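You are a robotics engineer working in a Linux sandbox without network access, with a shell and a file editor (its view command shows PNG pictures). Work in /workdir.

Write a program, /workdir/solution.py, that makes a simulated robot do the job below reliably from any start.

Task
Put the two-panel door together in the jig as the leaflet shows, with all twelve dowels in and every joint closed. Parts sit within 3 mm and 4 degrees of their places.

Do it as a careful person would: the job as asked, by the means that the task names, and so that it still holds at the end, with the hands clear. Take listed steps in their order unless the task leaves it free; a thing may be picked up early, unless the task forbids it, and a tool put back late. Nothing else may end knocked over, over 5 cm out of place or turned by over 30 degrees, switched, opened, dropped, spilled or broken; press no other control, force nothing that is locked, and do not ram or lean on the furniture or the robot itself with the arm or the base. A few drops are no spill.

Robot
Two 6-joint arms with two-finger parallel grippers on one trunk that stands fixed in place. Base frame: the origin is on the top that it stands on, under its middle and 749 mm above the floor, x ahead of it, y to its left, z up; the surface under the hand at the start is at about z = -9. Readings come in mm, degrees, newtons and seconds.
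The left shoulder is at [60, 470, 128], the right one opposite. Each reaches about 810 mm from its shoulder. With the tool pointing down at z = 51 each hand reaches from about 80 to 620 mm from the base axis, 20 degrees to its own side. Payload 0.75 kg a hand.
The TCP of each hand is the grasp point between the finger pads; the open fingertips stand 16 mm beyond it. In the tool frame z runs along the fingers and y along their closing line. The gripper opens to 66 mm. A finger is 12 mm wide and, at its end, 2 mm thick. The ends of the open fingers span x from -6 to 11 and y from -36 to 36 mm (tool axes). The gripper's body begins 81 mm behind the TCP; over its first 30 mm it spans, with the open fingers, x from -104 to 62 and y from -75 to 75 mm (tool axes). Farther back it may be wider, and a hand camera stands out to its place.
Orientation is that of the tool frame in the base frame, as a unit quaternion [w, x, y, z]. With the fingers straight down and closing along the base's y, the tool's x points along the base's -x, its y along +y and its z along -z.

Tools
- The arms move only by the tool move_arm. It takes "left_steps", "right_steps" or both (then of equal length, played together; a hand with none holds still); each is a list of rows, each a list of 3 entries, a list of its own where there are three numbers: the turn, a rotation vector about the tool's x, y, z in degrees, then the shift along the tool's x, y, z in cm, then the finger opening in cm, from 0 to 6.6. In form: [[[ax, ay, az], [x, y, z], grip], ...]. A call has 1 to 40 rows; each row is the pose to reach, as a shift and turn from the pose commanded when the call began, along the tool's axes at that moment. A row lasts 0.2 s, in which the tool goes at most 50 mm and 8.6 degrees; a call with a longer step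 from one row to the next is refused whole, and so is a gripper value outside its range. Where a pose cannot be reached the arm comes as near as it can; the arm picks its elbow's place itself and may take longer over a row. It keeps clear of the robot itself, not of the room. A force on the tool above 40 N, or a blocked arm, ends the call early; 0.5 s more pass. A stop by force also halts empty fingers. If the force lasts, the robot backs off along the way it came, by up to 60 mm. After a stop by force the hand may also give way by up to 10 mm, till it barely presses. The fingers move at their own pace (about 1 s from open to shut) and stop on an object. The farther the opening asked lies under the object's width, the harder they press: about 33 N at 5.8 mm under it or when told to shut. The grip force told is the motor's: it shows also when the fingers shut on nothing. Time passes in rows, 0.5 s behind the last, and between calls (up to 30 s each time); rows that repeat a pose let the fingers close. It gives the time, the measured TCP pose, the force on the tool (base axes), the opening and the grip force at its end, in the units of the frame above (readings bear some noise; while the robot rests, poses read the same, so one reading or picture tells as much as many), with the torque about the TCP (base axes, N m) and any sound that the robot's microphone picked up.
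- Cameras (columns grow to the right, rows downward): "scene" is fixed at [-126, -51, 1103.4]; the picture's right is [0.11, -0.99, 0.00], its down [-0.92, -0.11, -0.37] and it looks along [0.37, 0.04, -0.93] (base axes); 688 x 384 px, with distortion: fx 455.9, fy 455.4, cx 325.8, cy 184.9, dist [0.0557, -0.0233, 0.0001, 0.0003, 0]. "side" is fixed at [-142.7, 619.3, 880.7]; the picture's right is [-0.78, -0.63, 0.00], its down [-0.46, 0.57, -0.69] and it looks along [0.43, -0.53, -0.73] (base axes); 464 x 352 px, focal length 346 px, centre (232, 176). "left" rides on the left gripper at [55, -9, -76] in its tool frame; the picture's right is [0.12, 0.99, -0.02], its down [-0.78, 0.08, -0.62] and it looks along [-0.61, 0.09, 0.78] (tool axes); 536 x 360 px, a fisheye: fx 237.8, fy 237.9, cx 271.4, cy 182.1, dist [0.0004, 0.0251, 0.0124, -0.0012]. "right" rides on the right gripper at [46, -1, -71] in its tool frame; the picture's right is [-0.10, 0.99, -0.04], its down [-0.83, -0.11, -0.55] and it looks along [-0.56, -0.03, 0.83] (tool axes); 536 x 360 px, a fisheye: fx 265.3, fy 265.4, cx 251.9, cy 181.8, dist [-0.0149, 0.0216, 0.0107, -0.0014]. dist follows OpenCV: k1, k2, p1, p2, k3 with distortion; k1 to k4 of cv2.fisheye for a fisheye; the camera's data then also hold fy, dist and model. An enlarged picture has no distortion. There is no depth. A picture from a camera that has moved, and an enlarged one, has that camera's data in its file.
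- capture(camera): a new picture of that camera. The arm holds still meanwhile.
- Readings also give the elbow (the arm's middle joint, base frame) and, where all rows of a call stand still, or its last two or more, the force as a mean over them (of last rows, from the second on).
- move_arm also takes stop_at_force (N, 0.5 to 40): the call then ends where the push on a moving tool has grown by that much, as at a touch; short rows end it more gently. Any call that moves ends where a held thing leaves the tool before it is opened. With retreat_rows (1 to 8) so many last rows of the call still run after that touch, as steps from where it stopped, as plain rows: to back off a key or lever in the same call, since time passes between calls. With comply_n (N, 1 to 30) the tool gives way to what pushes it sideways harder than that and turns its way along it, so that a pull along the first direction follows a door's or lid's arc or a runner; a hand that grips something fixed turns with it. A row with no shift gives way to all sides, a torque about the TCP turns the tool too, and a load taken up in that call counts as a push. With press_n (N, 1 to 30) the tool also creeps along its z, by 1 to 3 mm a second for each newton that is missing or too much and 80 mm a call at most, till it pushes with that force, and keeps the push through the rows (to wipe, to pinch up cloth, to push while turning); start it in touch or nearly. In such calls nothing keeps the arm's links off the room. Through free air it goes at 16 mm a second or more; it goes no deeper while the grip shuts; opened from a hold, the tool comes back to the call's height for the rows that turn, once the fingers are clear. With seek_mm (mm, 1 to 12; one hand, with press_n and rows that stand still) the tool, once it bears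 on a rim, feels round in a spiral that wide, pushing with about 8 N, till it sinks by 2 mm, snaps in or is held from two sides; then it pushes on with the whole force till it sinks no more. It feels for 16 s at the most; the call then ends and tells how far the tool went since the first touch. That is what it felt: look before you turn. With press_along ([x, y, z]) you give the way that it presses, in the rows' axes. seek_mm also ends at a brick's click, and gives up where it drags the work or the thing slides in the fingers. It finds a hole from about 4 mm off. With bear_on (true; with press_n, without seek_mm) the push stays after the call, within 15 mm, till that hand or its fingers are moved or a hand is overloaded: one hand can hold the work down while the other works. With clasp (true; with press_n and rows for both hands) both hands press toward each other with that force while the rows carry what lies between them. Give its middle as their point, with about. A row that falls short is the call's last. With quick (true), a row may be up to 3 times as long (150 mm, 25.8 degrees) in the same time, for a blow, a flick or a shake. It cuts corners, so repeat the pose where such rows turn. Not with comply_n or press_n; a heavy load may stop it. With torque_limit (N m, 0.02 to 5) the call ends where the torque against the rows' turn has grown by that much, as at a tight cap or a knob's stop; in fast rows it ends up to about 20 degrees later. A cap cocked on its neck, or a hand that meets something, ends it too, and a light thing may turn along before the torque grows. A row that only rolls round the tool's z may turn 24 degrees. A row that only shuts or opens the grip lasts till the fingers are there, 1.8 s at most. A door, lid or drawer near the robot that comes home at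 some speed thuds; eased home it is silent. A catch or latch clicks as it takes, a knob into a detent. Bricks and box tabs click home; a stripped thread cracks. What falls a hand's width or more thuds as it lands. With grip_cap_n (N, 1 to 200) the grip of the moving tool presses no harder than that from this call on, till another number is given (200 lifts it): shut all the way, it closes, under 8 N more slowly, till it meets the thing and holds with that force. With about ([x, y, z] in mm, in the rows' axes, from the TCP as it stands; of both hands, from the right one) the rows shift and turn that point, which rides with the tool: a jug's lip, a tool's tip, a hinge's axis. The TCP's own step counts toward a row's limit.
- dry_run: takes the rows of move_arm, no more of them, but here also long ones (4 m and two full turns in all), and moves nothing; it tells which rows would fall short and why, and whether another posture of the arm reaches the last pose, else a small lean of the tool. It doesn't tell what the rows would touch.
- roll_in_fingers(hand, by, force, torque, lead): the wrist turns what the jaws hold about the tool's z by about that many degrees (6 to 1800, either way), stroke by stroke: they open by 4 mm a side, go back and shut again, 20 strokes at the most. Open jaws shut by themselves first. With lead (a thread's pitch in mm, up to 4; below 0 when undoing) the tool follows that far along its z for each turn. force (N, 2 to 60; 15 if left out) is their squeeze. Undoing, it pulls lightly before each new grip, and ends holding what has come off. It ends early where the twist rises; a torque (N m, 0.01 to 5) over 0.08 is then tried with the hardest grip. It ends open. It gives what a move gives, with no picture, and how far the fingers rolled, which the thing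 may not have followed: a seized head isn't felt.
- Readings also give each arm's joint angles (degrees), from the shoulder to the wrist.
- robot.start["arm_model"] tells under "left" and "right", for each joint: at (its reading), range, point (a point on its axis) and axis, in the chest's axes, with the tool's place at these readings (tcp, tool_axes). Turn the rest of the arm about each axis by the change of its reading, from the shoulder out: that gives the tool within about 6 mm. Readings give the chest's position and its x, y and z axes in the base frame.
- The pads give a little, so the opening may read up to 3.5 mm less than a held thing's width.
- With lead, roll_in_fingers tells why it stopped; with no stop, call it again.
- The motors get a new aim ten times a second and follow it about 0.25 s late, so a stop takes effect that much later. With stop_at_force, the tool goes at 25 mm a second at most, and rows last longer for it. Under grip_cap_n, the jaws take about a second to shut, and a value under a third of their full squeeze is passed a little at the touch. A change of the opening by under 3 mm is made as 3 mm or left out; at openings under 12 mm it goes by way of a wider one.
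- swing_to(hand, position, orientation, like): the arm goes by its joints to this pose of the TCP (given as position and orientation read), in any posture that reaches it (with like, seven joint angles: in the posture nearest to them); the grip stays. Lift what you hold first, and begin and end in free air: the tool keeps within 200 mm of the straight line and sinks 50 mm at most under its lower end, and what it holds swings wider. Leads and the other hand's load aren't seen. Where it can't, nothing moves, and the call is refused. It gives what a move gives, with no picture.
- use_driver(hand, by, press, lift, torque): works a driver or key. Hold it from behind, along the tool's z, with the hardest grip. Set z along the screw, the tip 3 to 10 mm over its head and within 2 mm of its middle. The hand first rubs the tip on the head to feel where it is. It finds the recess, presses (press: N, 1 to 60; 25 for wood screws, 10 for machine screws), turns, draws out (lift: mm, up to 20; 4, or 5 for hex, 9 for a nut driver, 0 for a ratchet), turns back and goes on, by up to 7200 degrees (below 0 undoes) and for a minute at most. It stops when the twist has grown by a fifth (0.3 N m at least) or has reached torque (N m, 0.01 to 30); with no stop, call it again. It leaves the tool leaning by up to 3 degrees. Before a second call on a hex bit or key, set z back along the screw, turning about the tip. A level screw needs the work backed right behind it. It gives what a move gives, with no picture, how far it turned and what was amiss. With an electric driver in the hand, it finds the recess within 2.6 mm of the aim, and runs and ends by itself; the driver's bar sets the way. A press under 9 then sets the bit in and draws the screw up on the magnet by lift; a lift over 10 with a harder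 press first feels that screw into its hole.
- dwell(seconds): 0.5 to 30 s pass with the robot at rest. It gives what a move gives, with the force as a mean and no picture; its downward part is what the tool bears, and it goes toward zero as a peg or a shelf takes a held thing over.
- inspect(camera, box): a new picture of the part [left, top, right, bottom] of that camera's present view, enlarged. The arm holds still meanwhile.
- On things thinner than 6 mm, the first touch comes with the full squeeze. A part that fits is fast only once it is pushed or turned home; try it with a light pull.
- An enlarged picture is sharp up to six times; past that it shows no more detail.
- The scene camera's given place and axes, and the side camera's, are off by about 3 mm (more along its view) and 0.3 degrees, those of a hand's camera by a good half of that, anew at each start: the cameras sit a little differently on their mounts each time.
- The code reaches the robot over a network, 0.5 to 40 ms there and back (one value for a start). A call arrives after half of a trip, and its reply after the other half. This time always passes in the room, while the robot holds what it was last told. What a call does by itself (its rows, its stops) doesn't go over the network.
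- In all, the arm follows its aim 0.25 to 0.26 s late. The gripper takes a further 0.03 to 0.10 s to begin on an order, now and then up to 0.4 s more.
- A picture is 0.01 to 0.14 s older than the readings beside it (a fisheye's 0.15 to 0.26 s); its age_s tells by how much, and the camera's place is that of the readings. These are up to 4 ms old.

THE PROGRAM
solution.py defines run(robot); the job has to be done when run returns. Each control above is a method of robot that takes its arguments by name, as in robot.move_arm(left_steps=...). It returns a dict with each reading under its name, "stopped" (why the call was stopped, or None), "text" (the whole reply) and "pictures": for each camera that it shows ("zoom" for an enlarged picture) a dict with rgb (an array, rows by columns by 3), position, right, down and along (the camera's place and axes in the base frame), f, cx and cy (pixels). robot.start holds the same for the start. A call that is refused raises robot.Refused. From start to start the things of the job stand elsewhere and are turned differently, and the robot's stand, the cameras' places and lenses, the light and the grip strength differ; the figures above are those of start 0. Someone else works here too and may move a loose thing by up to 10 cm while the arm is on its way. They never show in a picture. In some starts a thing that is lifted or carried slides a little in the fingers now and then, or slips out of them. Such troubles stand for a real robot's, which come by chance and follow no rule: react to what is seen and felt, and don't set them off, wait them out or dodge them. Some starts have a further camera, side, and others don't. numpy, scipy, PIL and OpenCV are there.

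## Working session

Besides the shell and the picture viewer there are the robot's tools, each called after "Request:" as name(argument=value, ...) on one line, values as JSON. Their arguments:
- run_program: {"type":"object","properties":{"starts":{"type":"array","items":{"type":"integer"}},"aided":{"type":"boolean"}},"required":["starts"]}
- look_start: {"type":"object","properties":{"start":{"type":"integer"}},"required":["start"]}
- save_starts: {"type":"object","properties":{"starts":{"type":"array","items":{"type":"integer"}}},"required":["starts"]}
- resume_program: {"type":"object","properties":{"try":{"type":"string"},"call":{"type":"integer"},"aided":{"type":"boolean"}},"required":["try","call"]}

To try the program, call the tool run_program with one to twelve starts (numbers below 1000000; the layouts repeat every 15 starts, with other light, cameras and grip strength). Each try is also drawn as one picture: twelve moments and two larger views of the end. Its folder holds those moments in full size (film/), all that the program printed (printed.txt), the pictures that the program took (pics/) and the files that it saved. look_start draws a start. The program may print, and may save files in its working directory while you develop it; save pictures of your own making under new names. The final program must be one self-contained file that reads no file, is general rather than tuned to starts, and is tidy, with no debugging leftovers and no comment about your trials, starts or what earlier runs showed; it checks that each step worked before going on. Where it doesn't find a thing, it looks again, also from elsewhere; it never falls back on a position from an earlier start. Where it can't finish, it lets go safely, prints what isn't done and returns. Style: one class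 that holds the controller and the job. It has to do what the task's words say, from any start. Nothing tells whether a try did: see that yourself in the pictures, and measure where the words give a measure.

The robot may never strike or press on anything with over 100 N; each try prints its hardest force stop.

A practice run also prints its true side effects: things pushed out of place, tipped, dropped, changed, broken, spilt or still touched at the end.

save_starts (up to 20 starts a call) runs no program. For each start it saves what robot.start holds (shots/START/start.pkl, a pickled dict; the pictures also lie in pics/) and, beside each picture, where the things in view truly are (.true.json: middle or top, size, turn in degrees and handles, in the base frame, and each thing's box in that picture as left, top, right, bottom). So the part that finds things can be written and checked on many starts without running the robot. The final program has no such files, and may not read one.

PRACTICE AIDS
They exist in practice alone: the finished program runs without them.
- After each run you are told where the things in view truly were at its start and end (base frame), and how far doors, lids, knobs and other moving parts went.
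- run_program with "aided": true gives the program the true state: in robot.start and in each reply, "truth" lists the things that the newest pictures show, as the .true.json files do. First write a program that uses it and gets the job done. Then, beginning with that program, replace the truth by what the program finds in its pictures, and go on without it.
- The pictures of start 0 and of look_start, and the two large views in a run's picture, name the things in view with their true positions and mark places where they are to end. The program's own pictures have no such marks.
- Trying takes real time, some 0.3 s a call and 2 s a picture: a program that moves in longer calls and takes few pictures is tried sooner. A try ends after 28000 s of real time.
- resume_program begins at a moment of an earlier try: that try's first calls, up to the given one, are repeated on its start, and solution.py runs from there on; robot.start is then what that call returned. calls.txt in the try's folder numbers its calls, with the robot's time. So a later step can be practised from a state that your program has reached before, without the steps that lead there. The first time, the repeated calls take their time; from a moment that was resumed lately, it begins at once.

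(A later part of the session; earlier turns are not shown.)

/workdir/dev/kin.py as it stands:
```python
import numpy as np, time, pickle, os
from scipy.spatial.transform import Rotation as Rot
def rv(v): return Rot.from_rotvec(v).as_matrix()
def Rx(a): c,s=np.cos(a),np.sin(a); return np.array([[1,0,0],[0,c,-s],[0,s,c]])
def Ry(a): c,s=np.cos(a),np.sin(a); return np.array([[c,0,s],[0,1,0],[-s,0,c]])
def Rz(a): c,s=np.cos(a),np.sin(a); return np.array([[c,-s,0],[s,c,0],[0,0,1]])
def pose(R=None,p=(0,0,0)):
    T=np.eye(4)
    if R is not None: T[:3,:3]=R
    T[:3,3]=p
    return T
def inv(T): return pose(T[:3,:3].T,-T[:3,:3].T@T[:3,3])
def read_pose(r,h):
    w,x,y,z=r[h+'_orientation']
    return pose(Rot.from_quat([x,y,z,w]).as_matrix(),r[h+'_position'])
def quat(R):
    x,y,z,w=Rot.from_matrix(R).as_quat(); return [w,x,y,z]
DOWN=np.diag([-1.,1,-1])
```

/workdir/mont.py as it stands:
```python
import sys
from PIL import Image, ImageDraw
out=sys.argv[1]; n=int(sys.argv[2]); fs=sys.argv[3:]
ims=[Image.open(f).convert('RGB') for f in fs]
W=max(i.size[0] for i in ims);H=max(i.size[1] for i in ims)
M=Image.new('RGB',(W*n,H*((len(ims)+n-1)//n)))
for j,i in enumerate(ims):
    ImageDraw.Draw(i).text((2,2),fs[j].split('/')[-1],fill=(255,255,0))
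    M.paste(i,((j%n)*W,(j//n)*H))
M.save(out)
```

View /tmp/a.png

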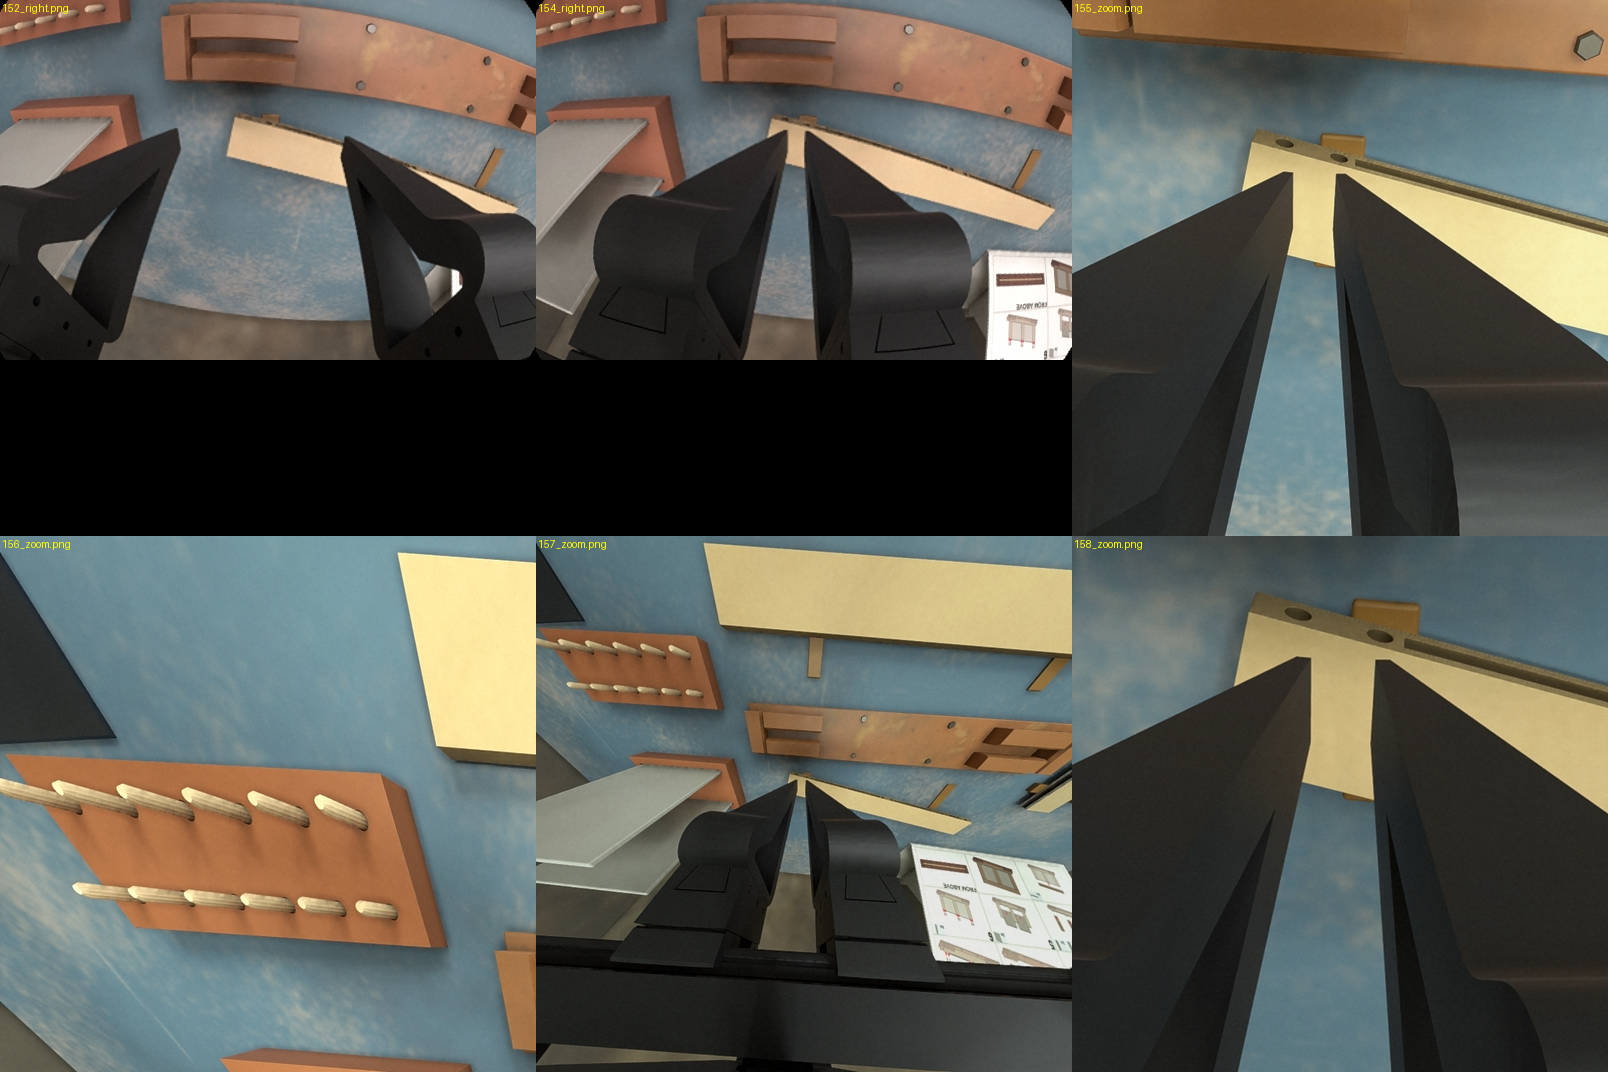

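```bash
cd /workdir
cat >> dev/kin.py <<'E'
LIM=np.radians([[-175,175],[-104,70],[14,178],[-175,175],[-105,126],[-175,175]])
class Arm:
    def __init__(s,name,start):
        m=start['arm_model'][name]; s.name=name
        P=np.array(m['point'])+np.array([0,0,128.])
        s.S=P[1]; s.sg=np.array([-1,1,1,-1,1,-1.]) if name=='left' else np.ones(6)
        s.L=[305.94,300.,199.7]
        s.off=np.arctan2(60,300)
    def q(s,r):
        j=r[s.name+'_joint angles']; return np.radians([j[0],j[1],j[3],j[4],j[5],j[6]])*s.sg
    def frames(s,q):
        R1=Rz(q[0]); e=s.S+R1@Ry(q[1]+s.off)[:,2]*s.L[0]
        Rf=R1@Ry(q[1]+q[2]); w=e+Rf[:,2]*s.L[1]
        R4=Rf@Rz(q[3]); R=R4@Ry(q[4])@Rz(q[5])
        pts=np.array([s.S,s.S,e,w,w,w]); ax=np.array([R1[:,2],R1[:,1],R1[:,1],Rf[:,2],R4[:,1],R[:,2]])
        return pose(R,w+R[:,2]*s.L[2]),pts,ax
    def fk(s,q): return s.frames(q)[0]
    def ik(s,T,flip=1):
        R=T[:3,:3]; w=T[:3,3]-R[:,2]*s.L[2]-s.S
        a1=np.arctan2(w[1],w[0]); d=np.linalg.norm(w); A,B=s.L[:2]
        c=(d*d-A*A-B*B)/(2*A*B)
        if abs(c)>1: return None
        b=np.arccos(c)
        up=np.arctan2(np.hypot(w[0],w[1]),w[2])-np.arctan2(B*np.sin(b),A+B*np.cos(b))
        a2=up-s.off; a3=b+s.off
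        M=(Rz(a1)@Ry(a2+a3)).T@R
        a5=flip*np.arccos(np.clip(M[2,2],-1,1)); a4=np.arctan2(flip*M[1,2],flip*M[0,2]); a6=np.arctan2(flip*M[2,1],-flip*M[2,0])
        q=np.array([a1,a2,a3,a4,a5,a6])
        if (q<LIM[:,0]).any() or (q>LIM[:,1]).any(): return None
        return q
E
cat > dev/survey.py <<'E'
def run(robot):
    arms={h:Arm(h,robot.start) for h in ('left','right')}
    log=[]; cmd={}; last={'r':robot.start}
    def strip(r): return {k:v for k,v in r.items() if k not in('pictures','text')}
    def swing(h,q):
        T=arms[h].fk(q); r=robot.swing_to(hand=h,position=list(T[:3,3]),orientation=quat(T[:3,:3])); cmd[h]=q; last['r']=r
    def goq(h,q):
        a=arms[h]; q0=cmd[h]; T0=a.fk(q0); n=2
        while True:
            Ts=[a.fk(q0+(q-q0)*u) for u in np.linspace(0,1,n+1)]
            if all(np.linalg.norm(A[:3,3]-B[:3,3])<47 and Rot.from_matrix(A[:3,:3].T@B[:3,:3]).magnitude()<np.radians(8.2) for A,B in zip(Ts,Ts[1:])): break
            n+=1
        rows=[]
        for T in Ts[1:]+[Ts[-1]]*2:
            D=inv(T0)@T; rows.append([list(np.degrees(Rot.from_matrix(D[:3,:3]).as_rotvec())),list(D[:3,3]/10),6.6])
        r=robot.move_arm(**{h+'_steps':rows}); cmd[h]=q; last['r']=r
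        log.append(dict(kind='move',h=h,q0=q0,qc=q,r=strip(r)))
        if r['stopped']: print('stopped',h,r['stopped'])
        e=np.degrees(a.q(r)-q)
        if abs(e).max()>3: print('off',h,np.degrees(q).round(1),e.round(1))
    def shot(cam,box):
        r=robot.inspect(camera=cam,box=[int(round(b)) for b in box]); p=r['pictures']['zoom']
        log.append(dict(kind='pic',cam=cam,pic=p,r=strip(last['r']),truth=r.get('truth'),box=box))
    park={'left':np.radians([40,-35,100,0,100,0]),'right':np.radians([-40,-35,100,0,100,0])}
    for h in arms:
        T=read_pose(robot.start,h); T[2,3]=max(T[2,3]+10,260); T[:3,:3]=DOWN
        q=arms[h].ik(T)
        if q is None:
            q=arms[h].q(robot.start); q[1]-=np.radians(10)
        swing(h,q); q=q.copy(); q[1:]=park[h][1:]; q[1]=np.radians(-15); q[2]=np.radians(75); goq(h,q); goq(h,park[h])
    r=robot.capture(camera='scene'); sc=r['pictures']['scene']; log.append(dict(kind='scene',pic=sc,truth=r.get('truth')))
    def px(P):
        d=np.array(P)-sc['position']; return np.array([d@sc['right'],d@sc['down']])/(d@sc['along'])*sc['f']+[sc['cx'],sc['cy']]
    for P,w in [((300,0,0),420),((300,350,0),200),((300,0,0),280),((320,-340,30),220)]+[((x,y,0),120) for x in(220,380) for y in (-350,-120,120,350)]:
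        c=px(P); h=w*384/688
        shot('scene',[max(c[0]-w/2,0),max(c[1]-h/2,0),min(c[0]+w/2,688),min(c[1]+h/2,384)])
    rng=np.random.default_rng(int(abs(sc['position'][0])*10))
    for h,sy in (('left',1),('right',-1)):
        a=arms[h]; q=park[h].copy(); q[1]=np.radians(-15); q[2]=np.radians(75); goq(h,q); q=q.copy(); q[0]=-sy*np.radians(55); goq(h,q); qin=q
        p0=robot.start['pictures'][h]; k=0
        while k<NV:
            p=np.array([rng.uniform(200,400),sy*rng.uniform(-80,170),rng.uniform(90,260)])
            R=Ry(rng.uniform(-.6,.6))@Rx(-sy*rng.uniform(-0.1,.9))@Rz(-sy*rng.uniform(-0.6,3.0))@DOWN
            q=a.ik(pose(R,p))
            if q is None or q[4]<.4 or q[2]<.6 or abs(q[3])>1.6 or q[4]>2.1 or q[1]>1.1: continue
            c=p+R@[50,0,-75]; d=R@[-.45,0,.89]
            if d[2]>-.5: continue
            g=c-d*c[2]/d[2]
            if not(200<g[0]<430 and abs(g[1])<220): continue
            goq(h,q); k+=1
            shot(h,[p0['cx']-190,p0['cy']-170,p0['cx']+190,p0['cy']+60])
        goq(h,qin); q=qin.copy(); q[0]=park[h][0]; goq(h,q); goq(h,park[h])
    pickle.dump(dict(start=robot.start,log=log),open('log.pkl','wb'))
NV=30
E
cat dev/kin.py dev/survey.py > solution.py
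python3 - <<'E'
import sys; sys.path.insert(0,'/workdir/dev')
from kin import *
for s in range(0,15,3):
    d=pickle.load(open(f'/workdir/shots/{s}/start.pkl','rb'))
    for h in('left','right'):
        a=Arm(h,d); m=d['arm_model'][h]; q=a.q({h+'_joint angles':m['at']}); T=a.fk(q)
        p=d['pictures'][h]; C=inv(T)@pose(np.c_[p['right'],p['down'],p['along']],p['position'])
        print(s,h,(T[:3,3]-m['tcp']-[0,0,128]).round(2),abs(T[:3,:3].T-m['tool_axes']).max().round(4),abs(a.ik(T)-q).max().round(6),d[h+'_position'],C[:3,3].round(1),C[:3,2].round(2),p['f'],list(d['pictures']))
E
```

```text
0 left [ 0.04 -0.26 -0.34] 0.0009 0.0 [286.8, -10.3, 205.9] [ 55.2  -8.2 -75.6] [-0.61  0.09  0.78] 237.8 ['scene', 'right', 'left', 'side']
0 right [0.34 0.21 0.07] 0.0009 0.0 [330.0, -358.8, 273.0] [ 46.5  -1.7 -70.3] [-0.56 -0.03  0.83] 265.3 ['scene', 'right', 'left', 'side']
3 left [ 0.13 -0.22 -0.38] 0.0009 0.0 [350.5, 31.0, 212.0] [ 53.8   3.5 -74.1] [-0.52 -0.03  0.86] 235.8 ['scene', 'right', 'left', 'side']
3 right [0.27 0.27 0.03] 0.001 0.0 [348.0, -302.6, 278.6] [ 51.3   5.  -74.8] [-0.62 -0.01  0.78] 246.6 ['scene', 'right', 'left', 'side']
6 left [0.42 0.03 0.02] 0.0008 0.0 [393.8, 469.2, 201.7] [ 55.   -4.  -74.4] [-0.52  0.05  0.85] 268.5 ['scene', 'right', 'left', 'side']
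6 right [0.25 0.2  0.17] 0.0009 0.0 [304.2, -368.7, 299.0] [ 53.5   0.2 -72.2] [-0.61 -0.03  0.79] 232.9 ['scene', 'right', 'left', 'side']
9 left [ 0.06 -0.38 -0.25] 0.0008 0.0 [287.2, 10.1, 209.8] [ 45.9  -2.7 -74.5] [-0.58  0.05  0.82] 266.9 ['scene', 'right', 'left', 'side']
9 right [0.36 0.09 0.04] 0.0008 0.0 [345.0, -360.8, 240.9] [ 47.6   6.1 -74.7] [-0.5  -0.08  0.86] 255.1 ['scene', 'right', 'left', 'side']
12 left [ 0.16 -0.26 -0.33] 0.0008 0.0 [350.1, 36.5, 204.7] [ 52.1  -5.8 -74. ] [-0.6   0.09  0.8 ] 252.4 ['scene', 'right', 'left', 'side']
12 right [0.21 0.33 0.01] 0.0008 0.0 [285.0, -209.8, 286.6] [ 53.5  -0.7 -70.6] [-0.59 -0.07  0.8 ] 247.9 ['scene', 'right', 'left', 'side']
```

Request:
run_program(starts=[4,7], aided=true)

```text
start 4: the program crashed; ended at 21 s after 23 calls; force stops 1, the hardest at 40 N; side effects: none; picture: runs/004_start4/film.png
truly, at the start (base frame, mm): door stile middle [407.0, 44.0, 6.0], turned -105.0 degrees; door stile middle [174.0, -4.0, 7.0], turned -94.0 degrees; single-grooved rail middle [295.0, 379.0, 12.0], turned 83.0 degrees; twin-grooved rail middle [308.0, 313.0, 12.0], turned 84.0 degrees; single-grooved rail middle [318.0, 442.0, 12.0], turned -101.0 degrees; door panel middle [331.0, -323.0, 94.0], turned -93.0 degrees; door panel middle [393.0, -326.0, 94.0], turned -93.0 degrees; fluted dowel middle [200.0, -243.0, 20.0], turned -93.0 degrees; fluted dowel middle [198.0, -272.0, 20.0], turned -93.0 degrees; fluted dowel middle [197.0, -301.0, 20.0], turned -93.0 degrees; fluted dowel middle [195.0, -330.0, 20.0], turned -93.0 degrees; fluted dowel middle [194.0, -358.0, 20.0], turned -93.0 degrees; fluted dowel middle [192.0, -387.0, 20.0], turned -93.0 degrees; fluted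 dowel middle [233.0, -245.0, 20.0], turned -93.0 degrees; fluted dowel middle [231.0, -274.0, 20.0], turned -93.0 degrees; fluted dowel middle [230.0, -303.0, 20.0], turned -93.0 degrees
truly, at the end (base frame, mm): door stile middle [407.0, 44.0, 6.0], turned -105.0 degrees; door stile middle [174.0, -4.0, 7.0], turned -94.0 degrees; single-grooved rail middle [295.0, 379.0, 12.0], turned 83.0 degrees; twin-grooved rail middle [308.0, 313.0, 12.0], turned 84.0 degrees; single-grooved rail middle [318.0, 442.0, 12.0], turned -101.0 degrees; door panel middle [331.0, -323.0, 94.0], turned -93.0 degrees; door panel middle [393.0, -326.0, 94.0], turned -93.0 degrees; fluted dowel middle [200.0, -243.0, 20.0], turned -93.0 degrees; fluted dowel middle [198.0, -272.0, 20.0], turned -93.0 degrees; fluted dowel middle [197.0, -301.0, 20.0], turned -93.0 degrees; fluted dowel middle [195.0, -330.0, 20.0], turned -93.0 degrees; fluted dowel middle [194.0, -358.0, 20.0], turned -93.0 degrees; fluted dowel middle [192.0, -387.0, 20.0], turned -93.0 degrees; fluted dowel middle [233.0, -245.0, 20.0], turned -93.0 degrees; fluted dowel middle [231.0, -274.0, 20.0], turned -93.0 degrees; fluted dowel middle [230.0, -303.0, 20.0], turned -93.0 degrees
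stopped right stopped in row 11 (right hand): the force on the tool passed its limit at 40 N (the readings are from after the stop); the commanded pose is now the measured one
off right [-40. -35. 100.   0. 100.   0.] [22.   5.3 -5.6  0.6  0.4 -0.1]
Traceback (most recent call last):
  File "solution.py", line 99, in run
    shot(h,[p0['cx']-190,p0['cy']-170,p0['cx']+190,p0['cy']+60])
    ~~~~^^^^^^^^^^^^^^^^^^^^^^^^^^^^^^^^^^^^^^^^^^^^^^^^^^^^^^^^
  File "solution.py", line 70, in shot
    r=robot.inspect(camera=cam,box=[int(round(b)) for b in box]); p=r['pictures']['zoom']
Refused: -1 is not a number from 0 to 360

start 7: the program ran to its end; ended at 194 s after 149 calls; force stops 3, the hardest at 53 N; side effects: none; picture: runs/004_start7/film.png
truly, at the start (base frame, mm): door stile middle [423.0, -42.0, 7.0], turned -78.0 degrees; door stile middle [233.0, 10.0, 8.0], turned -89.0 degrees; single-grooved rail middle [324.0, 247.0, 13.0], turned -87.0 degrees; twin-grooved rail middle [325.0, 312.0, 13.0], turned -93.0 degrees; single-grooved rail middle [331.0, 396.0, 13.0], turned -103.0 degrees; door panel middle [352.0, -393.0, 93.0], turned -94.0 degrees; door panel middle [412.0, -396.0, 93.0], turned -94.0 degrees; fluted dowel middle [221.0, -313.0, 20.0], turned -94.0 degrees; fluted dowel middle [219.0, -342.0, 20.0], turned -94.0 degrees; fluted dowel middle [216.0, -398.0, 20.0], turned -94.0 degrees; fluted dowel middle [214.0, -426.0, 20.0], turned -94.0 degrees; fluted dowel middle [212.0, -454.0, 20.0], turned -94.0 degrees; fluted dowel middle [253.0, -316.0, 20.0], turned -94.0 degrees; fluted dowel middle [244.0, -456.0, 20.0], turned -94.0 degrees; door leaflet middle [683.0, 291.0, 123.0], turned -95.0 degrees
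truly, at the end (base frame, mm): door stile middle [423.0, -42.0, 7.0], turned -78.0 degrees; door stile middle [226.0, -26.0, 9.0], turned -81.0 degrees; single-grooved rail middle [326.0, 249.0, 13.0], turned -89.0 degrees; twin-grooved rail middle [325.0, 312.0, 13.0], turned -93.0 degrees; single-grooved rail middle [331.0, 396.0, 13.0], turned -103.0 degrees; door panel middle [352.0, -393.0, 93.0], turned -94.0 degrees; door panel middle [412.0, -396.0, 93.0], turned -94.0 degrees
7.4 -25.  -79.5 -82.1]
off right [58.9 12.  88.6 17.2 74.  81.5] [  17.    25.4   -7.4 -103.7  -74.3 -149.2]
off right [52.6 11.6 90.1 27.4 83.4 84.1] [  26.2   24.1   -2.3 -196.1  -68.4  -57.2]
off right [46.7 20.2 78.6 22.9 85.3 14.6] [  32.8   15.2   19.8 -197.7  -62.9  -46.6]
off right [58.3 20.7 77.2 35.8 55.8 60.9] [  13.7   17.3    5.  -129.7  -32.9 -135.7]
off right [41.2  6.3 99.7 27.8 82.  36.2] [  47.5   28.7   -4.8 -170.   -57.5  -66.4]
off right [  52.6   12.9   77.8    5.9   81.5 -101.1] [  27.2   14.8   21.1 -181.8  -81.8  -21. ]
off right [63.5 21.1 64.  18.8 75.1 55.5] [   4.     7.7   32.2  -91.7  -66.8 -140.9]
off right [ 70.   10.   98.4  -0.3  49.5 -41.2] [  -1.8   24.8  -14.   -18.3  -36.4 -134.8]
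off right [52.3 18.2 89.1 18.4 82.4 18.4] [ 29.   29.4 -31.9 -90.7 -34.6 -59.1]
off right [68.5 24.6 82.5 -7.6 45.4 45.3] [   3.8   18.5   -5.8   13.7  -38.8 -160.6]
off right [ 69.7  15.   87.  -29.3  60.  -50.9] [   2.5   26.4   -4.9   64.4  -54.7 -124.6]
off right [ 48.4  21.5  86.1  41.   60.7 -27.5] [ 19.   44.6 -64.9 -30.6  10.1 -68.2]
off right [ 61.7  23.1  64.7   3.3  72.3 -69.6] [  11.7   12.9   25.    12.5  -61.9 -105.9]
off right [ 53.6  30.6  54.9   6.5  79.6 -69.9] [ 23.6  13.8  14.2  -9.9 -52.4 -76.9]
off right [  39.9   25.5   79.2   33.2   77.5 -124.5] [ 33.8  44.9 -64.1 -36.3  -8.2 -44.5]
off right [51.4 12.3 97.3 18.4 61.7 55.3] [ 17.   33.3 -25.7 -34.9 -44.8 -48.8]
stopped right stopped in row 3 (right hand): the force on the tool passed its limit at 49 N (the readings are from after the stop); the commanded pose is now the measured one
off right [45.  45.6 49.3 50.4 77.8 39.9] [ 23.5   3.   13.2 -59.6 -48.5 -37.9]
stopped right stopped in row 7 (right hand): the arm was blocked (hand on something outside); the commanded pose is now the measured one
off right [52.5 18.7 92.9 47.7 65.1 -0.7] [  15.5   20.5   -7.  -144.   -61.3   53.9]
off right [59.1 -3.5 99.8  3.8 61.6 75.9] [   8.9   42.7  -13.9 -102.9  -57.8  -19.2]
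stopped right stopped in row 2 (right hand): the force on the tool passed its limit at 45 N (the readings are from after the stop); the commanded pose is now the measured one
off right [ 60.6   7.1 107.2  35.   39.9  37.3] [  8.4  33.3 -24.3 -96.  -33.7 -24.3]
off right [ 55. -15.  75.   0. 100.   0.] [  21.8   -5.2   72.4 -152.1  -69.6   48.1]
off right [-40. -15.  75.   0. 100.   0.] [ 65.7 -12.3  13.   65.5 -74.8 -73.3]
off right [-40. -35. 100.   0. 100.   0.] [  63.3   11.     2.9   95.8  -75.7 -107.3]
```

```bash
cd /workdir; for d in $(ls -d runs/* | tail -2); do ls -l --time-style=full-iso $d | cut -c24-; done
```

```text
t     392 1970-01-01 00:00:00.000000000 +0000 calls.txt
t    4096 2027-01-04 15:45:16.278048530 +0000 film
t 1115483 1970-01-01 00:00:00.000000000 +0000 film.png
t    4096 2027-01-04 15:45:07.524722815 +0000 pics
t    1034 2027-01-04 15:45:11.878181405 +0000 printed.txt
t    5583 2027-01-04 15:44:55.629255664 +0000 solution.py

t     2859 1970-01-01 00:00:00.000000000 +0000 calls.txt
t     4096 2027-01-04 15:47:27.314053319 +0000 film
t  1370335 1970-01-01 00:00:00.000000000 +0000 film.png
t 64880475 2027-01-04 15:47:16.750052933 +0000 log.pkl
t     4096 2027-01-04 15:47:12.637485857 +0000 pics
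t     3648 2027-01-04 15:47:16.658052930 +0000 printed.txt
t     5583 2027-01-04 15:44:57.784236035 +0000 solution.py
```

```bash
cd /workdir; head -5 runs/004_start7/printed.txt; ls runs/004_start7/film runs/004_start4/film; python3 mont.py /tmp/a.png 2 runs/004_start4/film/11* runs/004_start7/film/02* shots/4/pics/000_side.png shots/7/pics/000_side.png; df -h /workdir /tmp
```

```text
stopped right stopped in row 3 (right hand): the force on the tool passed its limit at 53 N (the readings are from after the stop); the commanded pose is now the measured one
off right [-40. -15.  75.   0. 100.   0.] [  1.2 -12.2  14.2   2.    2.2   2.8]
off right [ 55. -15.  75.   0. 100.   0.] [13.2  4.1 -4.4 -2.5 -1.2 14.2]
off right [ 40.3  32.3  61.3  24.3 101.4 -87.4] [ 8.2  2.2 -5.5  5.2 -2.2  9. ]
off right [ 27.7  14.6  89.7  37.6  75.9 -45.4] [10.1  0.1  1.7  4.4 -7.   6.3]
runs/004_start4/film:
00_0s.png
01_0s.png
02_7s.png
03_7s.png
04_13s.png
05_13s.png
06_13s.png
07_13s.png
08_18s.png
09_18s.png
10_21s.png
11_21s.png

runs/004_start7/film:
00_0s.png
01_15s.png
02_28s.png
03_48s.png
04_59s.png
05_78s.png
06_91s.png
07_110s.png
08_123s.png
09_147s.png
10_167s.png
11_194s.png
Filesystem      Size  Used Avail Use% Mounted on
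/dev/vda        252G  1.5G   80G   2% /
/dev/vda        252G  1.5G   80G   2% /
```

View /tmp/a.png

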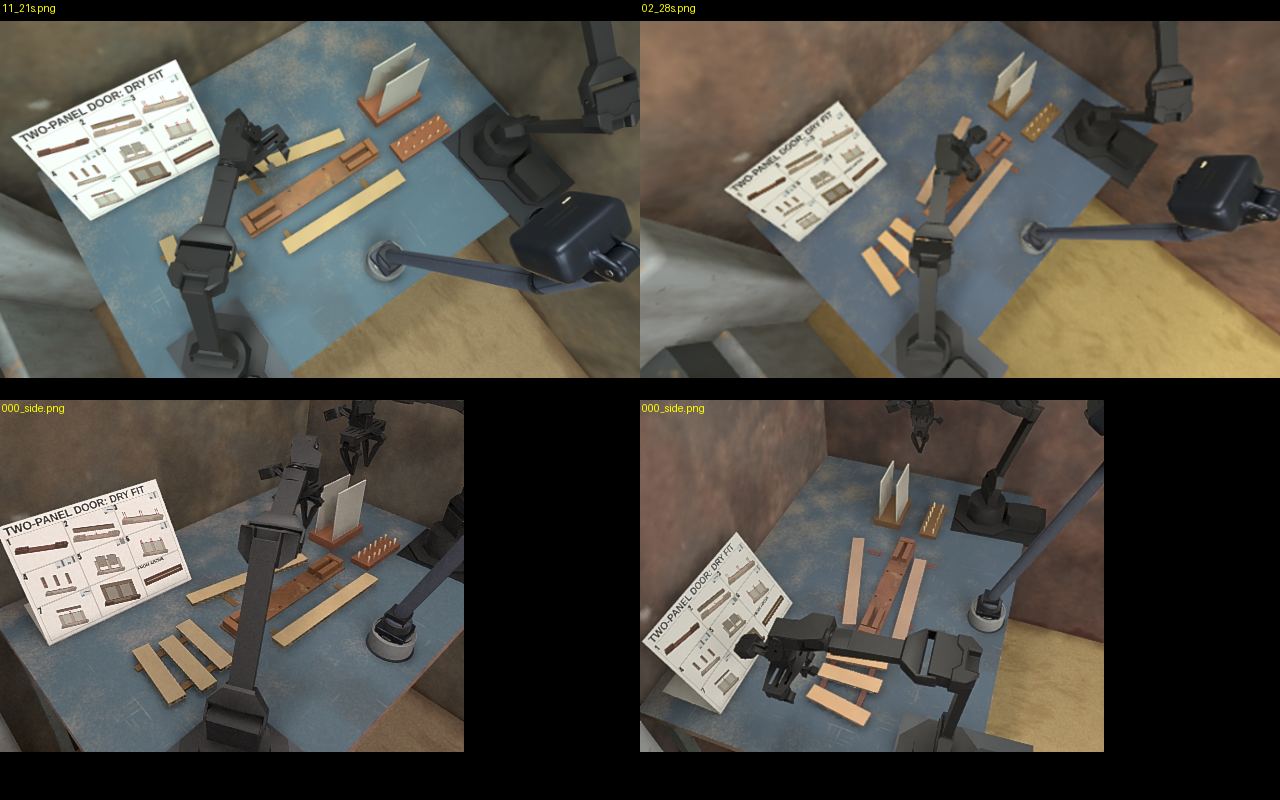

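```bash
cd /workdir
python3 - <<'E'
s=open('dev/survey.py').read()
s=s.replace("park={'left':np.radians([40,-35,100,0,100,0]),'right':np.radians([-40,-35,100,0,100,0])}","park={'left':np.radians([25,-45,90,0,100,0]),'right':np.radians([0,-45,90,0,100,0])}")
s=s.replace("if r['stopped']: print('stopped',h,r['stopped'])","if r['stopped']: raise Exception(r['stopped'])")
s=s.replace("p0['cy']-170","max(0,p0['cy']-165)")
open('dev/survey.py','w').write(s)
E
cat dev/kin.py dev/survey.py > solution.py
```

```text
(no output)
```

Request:
run_program(starts=[4,7,9], aided=true)

```text
start 4: the program ran to its end; ended at 230 s after 149 calls; force stops 0; side effects: none; picture: runs/005_start4/film.png
truly, at the start (base frame, mm): door stile middle [407.0, 44.0, 6.0], turned -105.0 degrees; door stile middle [174.0, -4.0, 7.0], turned -94.0 degrees; single-grooved rail middle [295.0, 379.0, 12.0], turned 83.0 degrees; twin-grooved rail middle [308.0, 313.0, 12.0], turned 84.0 degrees; single-grooved rail middle [318.0, 442.0, 12.0], turned -101.0 degrees; door panel middle [331.0, -323.0, 94.0], turned -93.0 degrees; door panel middle [393.0, -326.0, 94.0], turned -93.0 degrees; fluted dowel middle [200.0, -243.0, 20.0], turned -93.0 degrees; fluted dowel middle [198.0, -272.0, 20.0], turned -93.0 degrees; fluted dowel middle [197.0, -301.0, 20.0], turned -93.0 degrees; fluted dowel middle [195.0, -330.0, 20.0], turned -93.0 degrees; fluted dowel middle [194.0, -358.0, 20.0], turned -93.0 degrees; fluted dowel middle [192.0, -387.0, 20.0], turned -93.0 degrees; fluted dowel middle [233.0, -245.0, 20.0], turned -93.0 degrees; fluted dowel middle [231.0, -274.0, 20.0], turned -93.0 degrees; fluted dowel middle [230.0, -303.0, 20.0], turned -93.0 degrees
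truly, at the end (base frame, mm): door stile middle [407.0, 44.0, 6.0], turned -105.0 degrees; door stile middle [174.0, -4.0, 7.0], turned -94.0 degrees; single-grooved rail middle [295.0, 379.0, 12.0], turned 83.0 degrees; twin-grooved rail middle [308.0, 313.0, 12.0], turned 84.0 degrees; single-grooved rail middle [318.0, 442.0, 12.0], turned -101.0 degrees; door panel middle [333.0, -323.0, 94.0], turned -93.0 degrees; door panel middle [401.0, -328.0, 94.0], turned -93.0 degrees; fluted dowel middle [200.0, -243.0, 20.0], turned -93.0 degrees; fluted dowel middle [198.0, -272.0, 20.0], turned -93.0 degrees; fluted dowel middle [197.0, -301.0, 20.0], turned -93.0 degrees; fluted dowel middle [195.0, -330.0, 20.0], turned -93.0 degrees; fluted dowel middle [194.0, -358.0, 20.0], turned -93.0 degrees; fluted dowel middle [192.0, -387.0, 20.0], turned -93.0 degrees; fluted dowel middle [233.0, -245.0, 20.0], turned -93.0 degrees; fluted dowel middle [231.0, -274.0, 20.0], turned -93.0 degrees; fluted dowel middle [230.0, -303.0, 20.0], turned -93.0 degrees

start 7: the program ran to its end; ended at 210 s after 149 calls; force stops 0; side effects: none; picture: runs/005_start7/film.png
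truly, at the start (base frame, mm): door stile middle [423.0, -42.0, 7.0], turned -78.0 degrees; door stile middle [233.0, 10.0, 8.0], turned -89.0 degrees; single-grooved rail middle [324.0, 247.0, 13.0], turned -87.0 degrees; twin-grooved rail middle [325.0, 312.0, 13.0], turned -93.0 degrees; single-grooved rail middle [331.0, 396.0, 13.0], turned -103.0 degrees; door panel middle [352.0, -393.0, 93.0], turned -94.0 degrees; door panel middle [412.0, -396.0, 93.0], turned -94.0 degrees; fluted dowel middle [221.0, -313.0, 20.0], turned -94.0 degrees; fluted dowel middle [219.0, -342.0, 20.0], turned -94.0 degrees; fluted dowel middle [216.0, -398.0, 20.0], turned -94.0 degrees; fluted dowel middle [214.0, -426.0, 20.0], turned -94.0 degrees; fluted dowel middle [212.0, -454.0, 20.0], turned -94.0 degrees; fluted dowel middle [253.0, -316.0, 20.0], turned -94.0 degrees; fluted dowel middle [244.0, -456.0, 20.0], turned -94.0 degrees; door leaflet middle [683.0, 291.0, 123.0], turned -95.0 degrees
truly, at the end (base frame, mm): door stile middle [423.0, -42.0, 7.0], turned -78.0 degrees; door stile middle [233.0, 10.0, 8.0], turned -89.0 degrees; single-grooved rail middle [324.0, 247.0, 13.0], turned -87.0 degrees; twin-grooved rail middle [325.0, 312.0, 13.0], turned -93.0 degrees; single-grooved rail middle [331.0, 396.0, 13.0], turned -103.0 degrees; door panel middle [352.0, -393.0, 93.0], turned -94.0 degrees; door panel middle [412.0, -396.0, 93.0], turned -94.0 degrees; fluted dowel middle [221.0, -313.0, 20.0], turned -94.0 degrees; fluted dowel middle [219.0, -342.0, 20.0], turned -94.0 degrees; fluted dowel middle [218.0, -370.0, 20.0], turned -94.0 degrees; fluted dowel middle [216.0, -398.0, 20.0], turned -94.0 degrees; fluted dowel middle [253.0, -316.0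, 20.0], turned -94.0 degrees; fluted dowel middle [251.0, -344.0, 20.0], turned -94.0 degrees; fluted dowel middle [249.0, -372.0, 20.0], turned -94.0 degrees; fluted dowel middle [248.0, -400.0, 20.0], turned -94.0 degrees; fluted dowel middle [246.0, -428.0, 20.0], turned -94.0 degrees

start 9: the program ran to its end; ended at 229 s after 149 calls; force stops 0; side effects: none; picture: runs/005_start9/film.png
truly, at the start (base frame, mm): door stile middle [398.0, 37.0, 4.0], turned -76.0 degrees; door stile middle [178.0, 33.0, 3.0], turned -82.0 degrees; single-grooved rail middle [300.0, 277.0, 9.0], turned -68.0 degrees; twin-grooved rail middle [267.0, 341.0, 9.0], turned -72.0 degrees; single-grooved rail middle [272.0, 425.0, 9.0], turned -89.0 degrees; door panel middle [423.0, -334.0, 89.0], turned -83.0 degrees; door panel middle [488.0, -326.0, 89.0], turned -83.0 degrees; fluted dowel middle [280.0, -281.0, 17.0], turned -83.0 degrees; fluted dowel middle [283.0, -309.0, 17.0], turned -83.0 degrees; fluted dowel middle [287.0, -336.0, 17.0], turned -83.0 degrees; fluted dowel middle [290.0, -364.0, 17.0], turned -83.0 degrees; fluted dowel middle [293.0, -392.0, 17.0], turned -83.0 degrees; fluted dowel middle [297.0, -420.0, 17.0], turned -83.0 degrees; fluted dowel middle [311.0, -277.0, 17.0], turned -83.0 degrees; fluted dowel middle [315.0, -305.0, 17.0], turned -83.0 degrees; fluted dowel middle [318.0, -333.0, 17.0], turned -83.0 degrees
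truly, at the end (base frame, mm): door stile middle [398.0, 37.0, 4.0], turned -76.0 degrees; door stile middle [178.0, 33.0, 3.0], turned -82.0 degrees; single-grooved rail middle [300.0, 277.0, 9.0], turned -68.0 degrees; twin-grooved rail middle [267.0, 341.0, 9.0], turned -72.0 degrees; single-grooved rail middle [272.0, 425.0, 9.0], turned -89.0 degrees; door panel middle [423.0, -334.0, 89.0], turned -83.0 degrees; door panel middle [488.0, -326.0, 89.0], turned -83.0 degrees; fluted dowel middle [280.0, -281.0, 17.0], turned -83.0 degrees; fluted dowel middle [283.0, -309.0, 17.0], turned -83.0 degrees; fluted dowel middle [287.0, -336.0, 17.0], turned -83.0 degrees; fluted dowel middle [290.0, -364.0, 17.0], turned -83.0 degrees; fluted dowel middle [293.0, -392.0, 17.0], turned -83.0 degrees; fluted dowel middle [297.0, -420.0, 17.0], turned -83.0 degrees; fluted dowel middle [311.0, -277.0, 17.0], turned -83.0 degrees; fluted dowel middle [315.0, -305.0, 17.0], turned -83.0 degrees; fluted dowel middle [318.0, -333.0, 17.0], turned -83.0 degrees
```

```bash
cd /workdir; for d in $(ls -d runs/* | tail -3); do ls -l --time-style=full-iso $d | grep -E 'log.pkl|solution'| cut -c24-; done
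```

```text
t 64903734 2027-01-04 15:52:07.738063569 +0000 log.pkl
t     5584 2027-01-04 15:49:34.239667287 +0000 solution.py
t 64875093 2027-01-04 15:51:57.630063199 +0000 log.pkl
t     5584 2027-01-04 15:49:34.252356676 +0000 solution.py
t 64903731 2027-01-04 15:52:08.982063614 +0000 log.pkl
t     5584 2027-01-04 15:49:35.698374560 +0000 solution.py
```

```bash
cd /workdir; ls runs/005_start9/pics/*zoom.png | head -14 | tr '\n' ' '; f=($(ls runs/005_start9/pics/*zoom.png)); python3 mont.py /tmp/a.png 2 ${f[0]} ${f[1]} ${f[5]} ${f[6]} ${f[7]} ${f[8]}
```

```text
runs/005_start9/pics/009_zoom.png runs/005_start9/pics/010_zoom.png runs/005_start9/pics/011_zoom.png runs/005_start9/pics/012_zoom.png runs/005_start9/pics/013_zoom.png runs/005_start9/pics/014_zoom.png runs/005_start9/pics/015_zoom.png runs/005_start9/pics/016_zoom.png runs/005_start9/pics/017_zoom.png runs/005_start9/pics/018_zoom.png runs/005_start9/pics/019_zoom.png runs/005_start9/pics/020_zoom.png runs/005_start9/pics/025_zoom.png runs/005_start9/pics/027_zoom.png 
```

View /tmp/a.png

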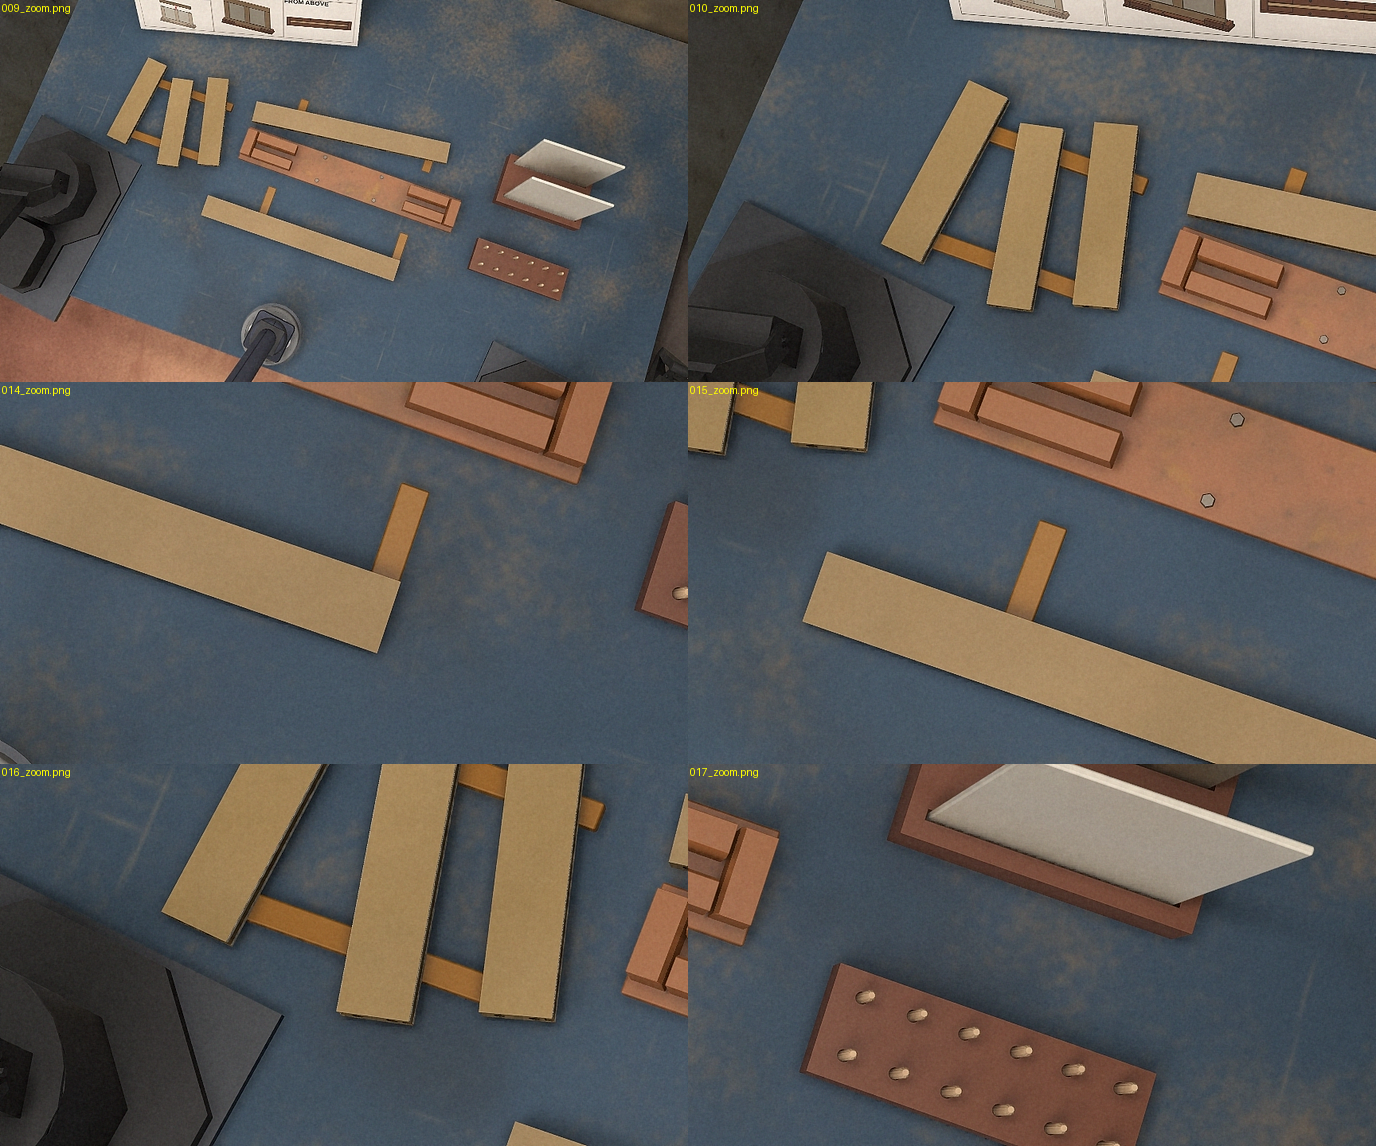

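```bash
cd /workdir; cat > dev/ortho.py <<'E'
import sys; sys.path.insert(0,'/workdir/dev')
from kin import *
import cv2
def camT(p): return pose(np.c_[p['right'],p['down'],p['along']],p['position'])
def proj(p,X):
    d=(X-p['position'])@camT(p)[:3,:3]; return d[...,:2]/d[...,2:]*p['f']+[p['cx'],p['cy']]
L=pickle.load(open('runs/005_start4/log.pkl','rb'))['log']
P=[l['pic'] for l in L if l['kind']=='pic' and l['cam']=='scene']
def ortho(z,c,yaw,u0,u1,v0,v1,k):
    u,v=np.meshgrid(np.arange(u0,u1,1/k),np.arange(v1,v0,-1/k))
    R=Rz(np.radians(yaw)); X=np.stack([u,v,0*u],-1)@R.T+[c[0],c[1],z]
    out=np.zeros(u.shape+(3,),np.uint8)
    for p in sorted(P,key=lambda p:p['f']):
        uv=proj(p,X).astype(np.float32); H,W=p['rgb'].shape[:2]
        m=(uv[...,0]>1)&(uv[...,0]<W-2)&(uv[...,1]>1)&(uv[...,1]<H-2)
        out[m]=cv2.remap(p['rgb'],uv[...,0],uv[...,1],cv2.INTER_CUBIC)[m]
    for uu in range(int(np.ceil(u0/20))*20,u1,20):
        x=int((uu-u0)*k); cv2.line(out,(x,0),(x,8),(255,255,0)); cv2.putText(out,str(uu),(x-10,20),0,.33,(255,255,0))
    for vv in range(int(np.ceil(v0/20))*20,v1,20):
        y=int((v1-vv)*k); cv2.line(out,(0,y),(8,y),(255,255,0)); cv2.putText(out,str(vv),(10,y+4),0,.33,(255,255,0))
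    return out
a=ortho(10,(285,5),-93,-240,440,-110,160,2.2)
cv2.imwrite('/tmp/a.png',a[...,::-1])
E
python3 dev/ortho.py; f=($(ls runs/005_start4/pics/*zoom.png)); python3 mont.py /tmp/b.png 3 ${f[12]} ${f[13]} ${f[16]} ${f[43]} ${f[45]} ${f[48]}
```

```text
(no output)
```

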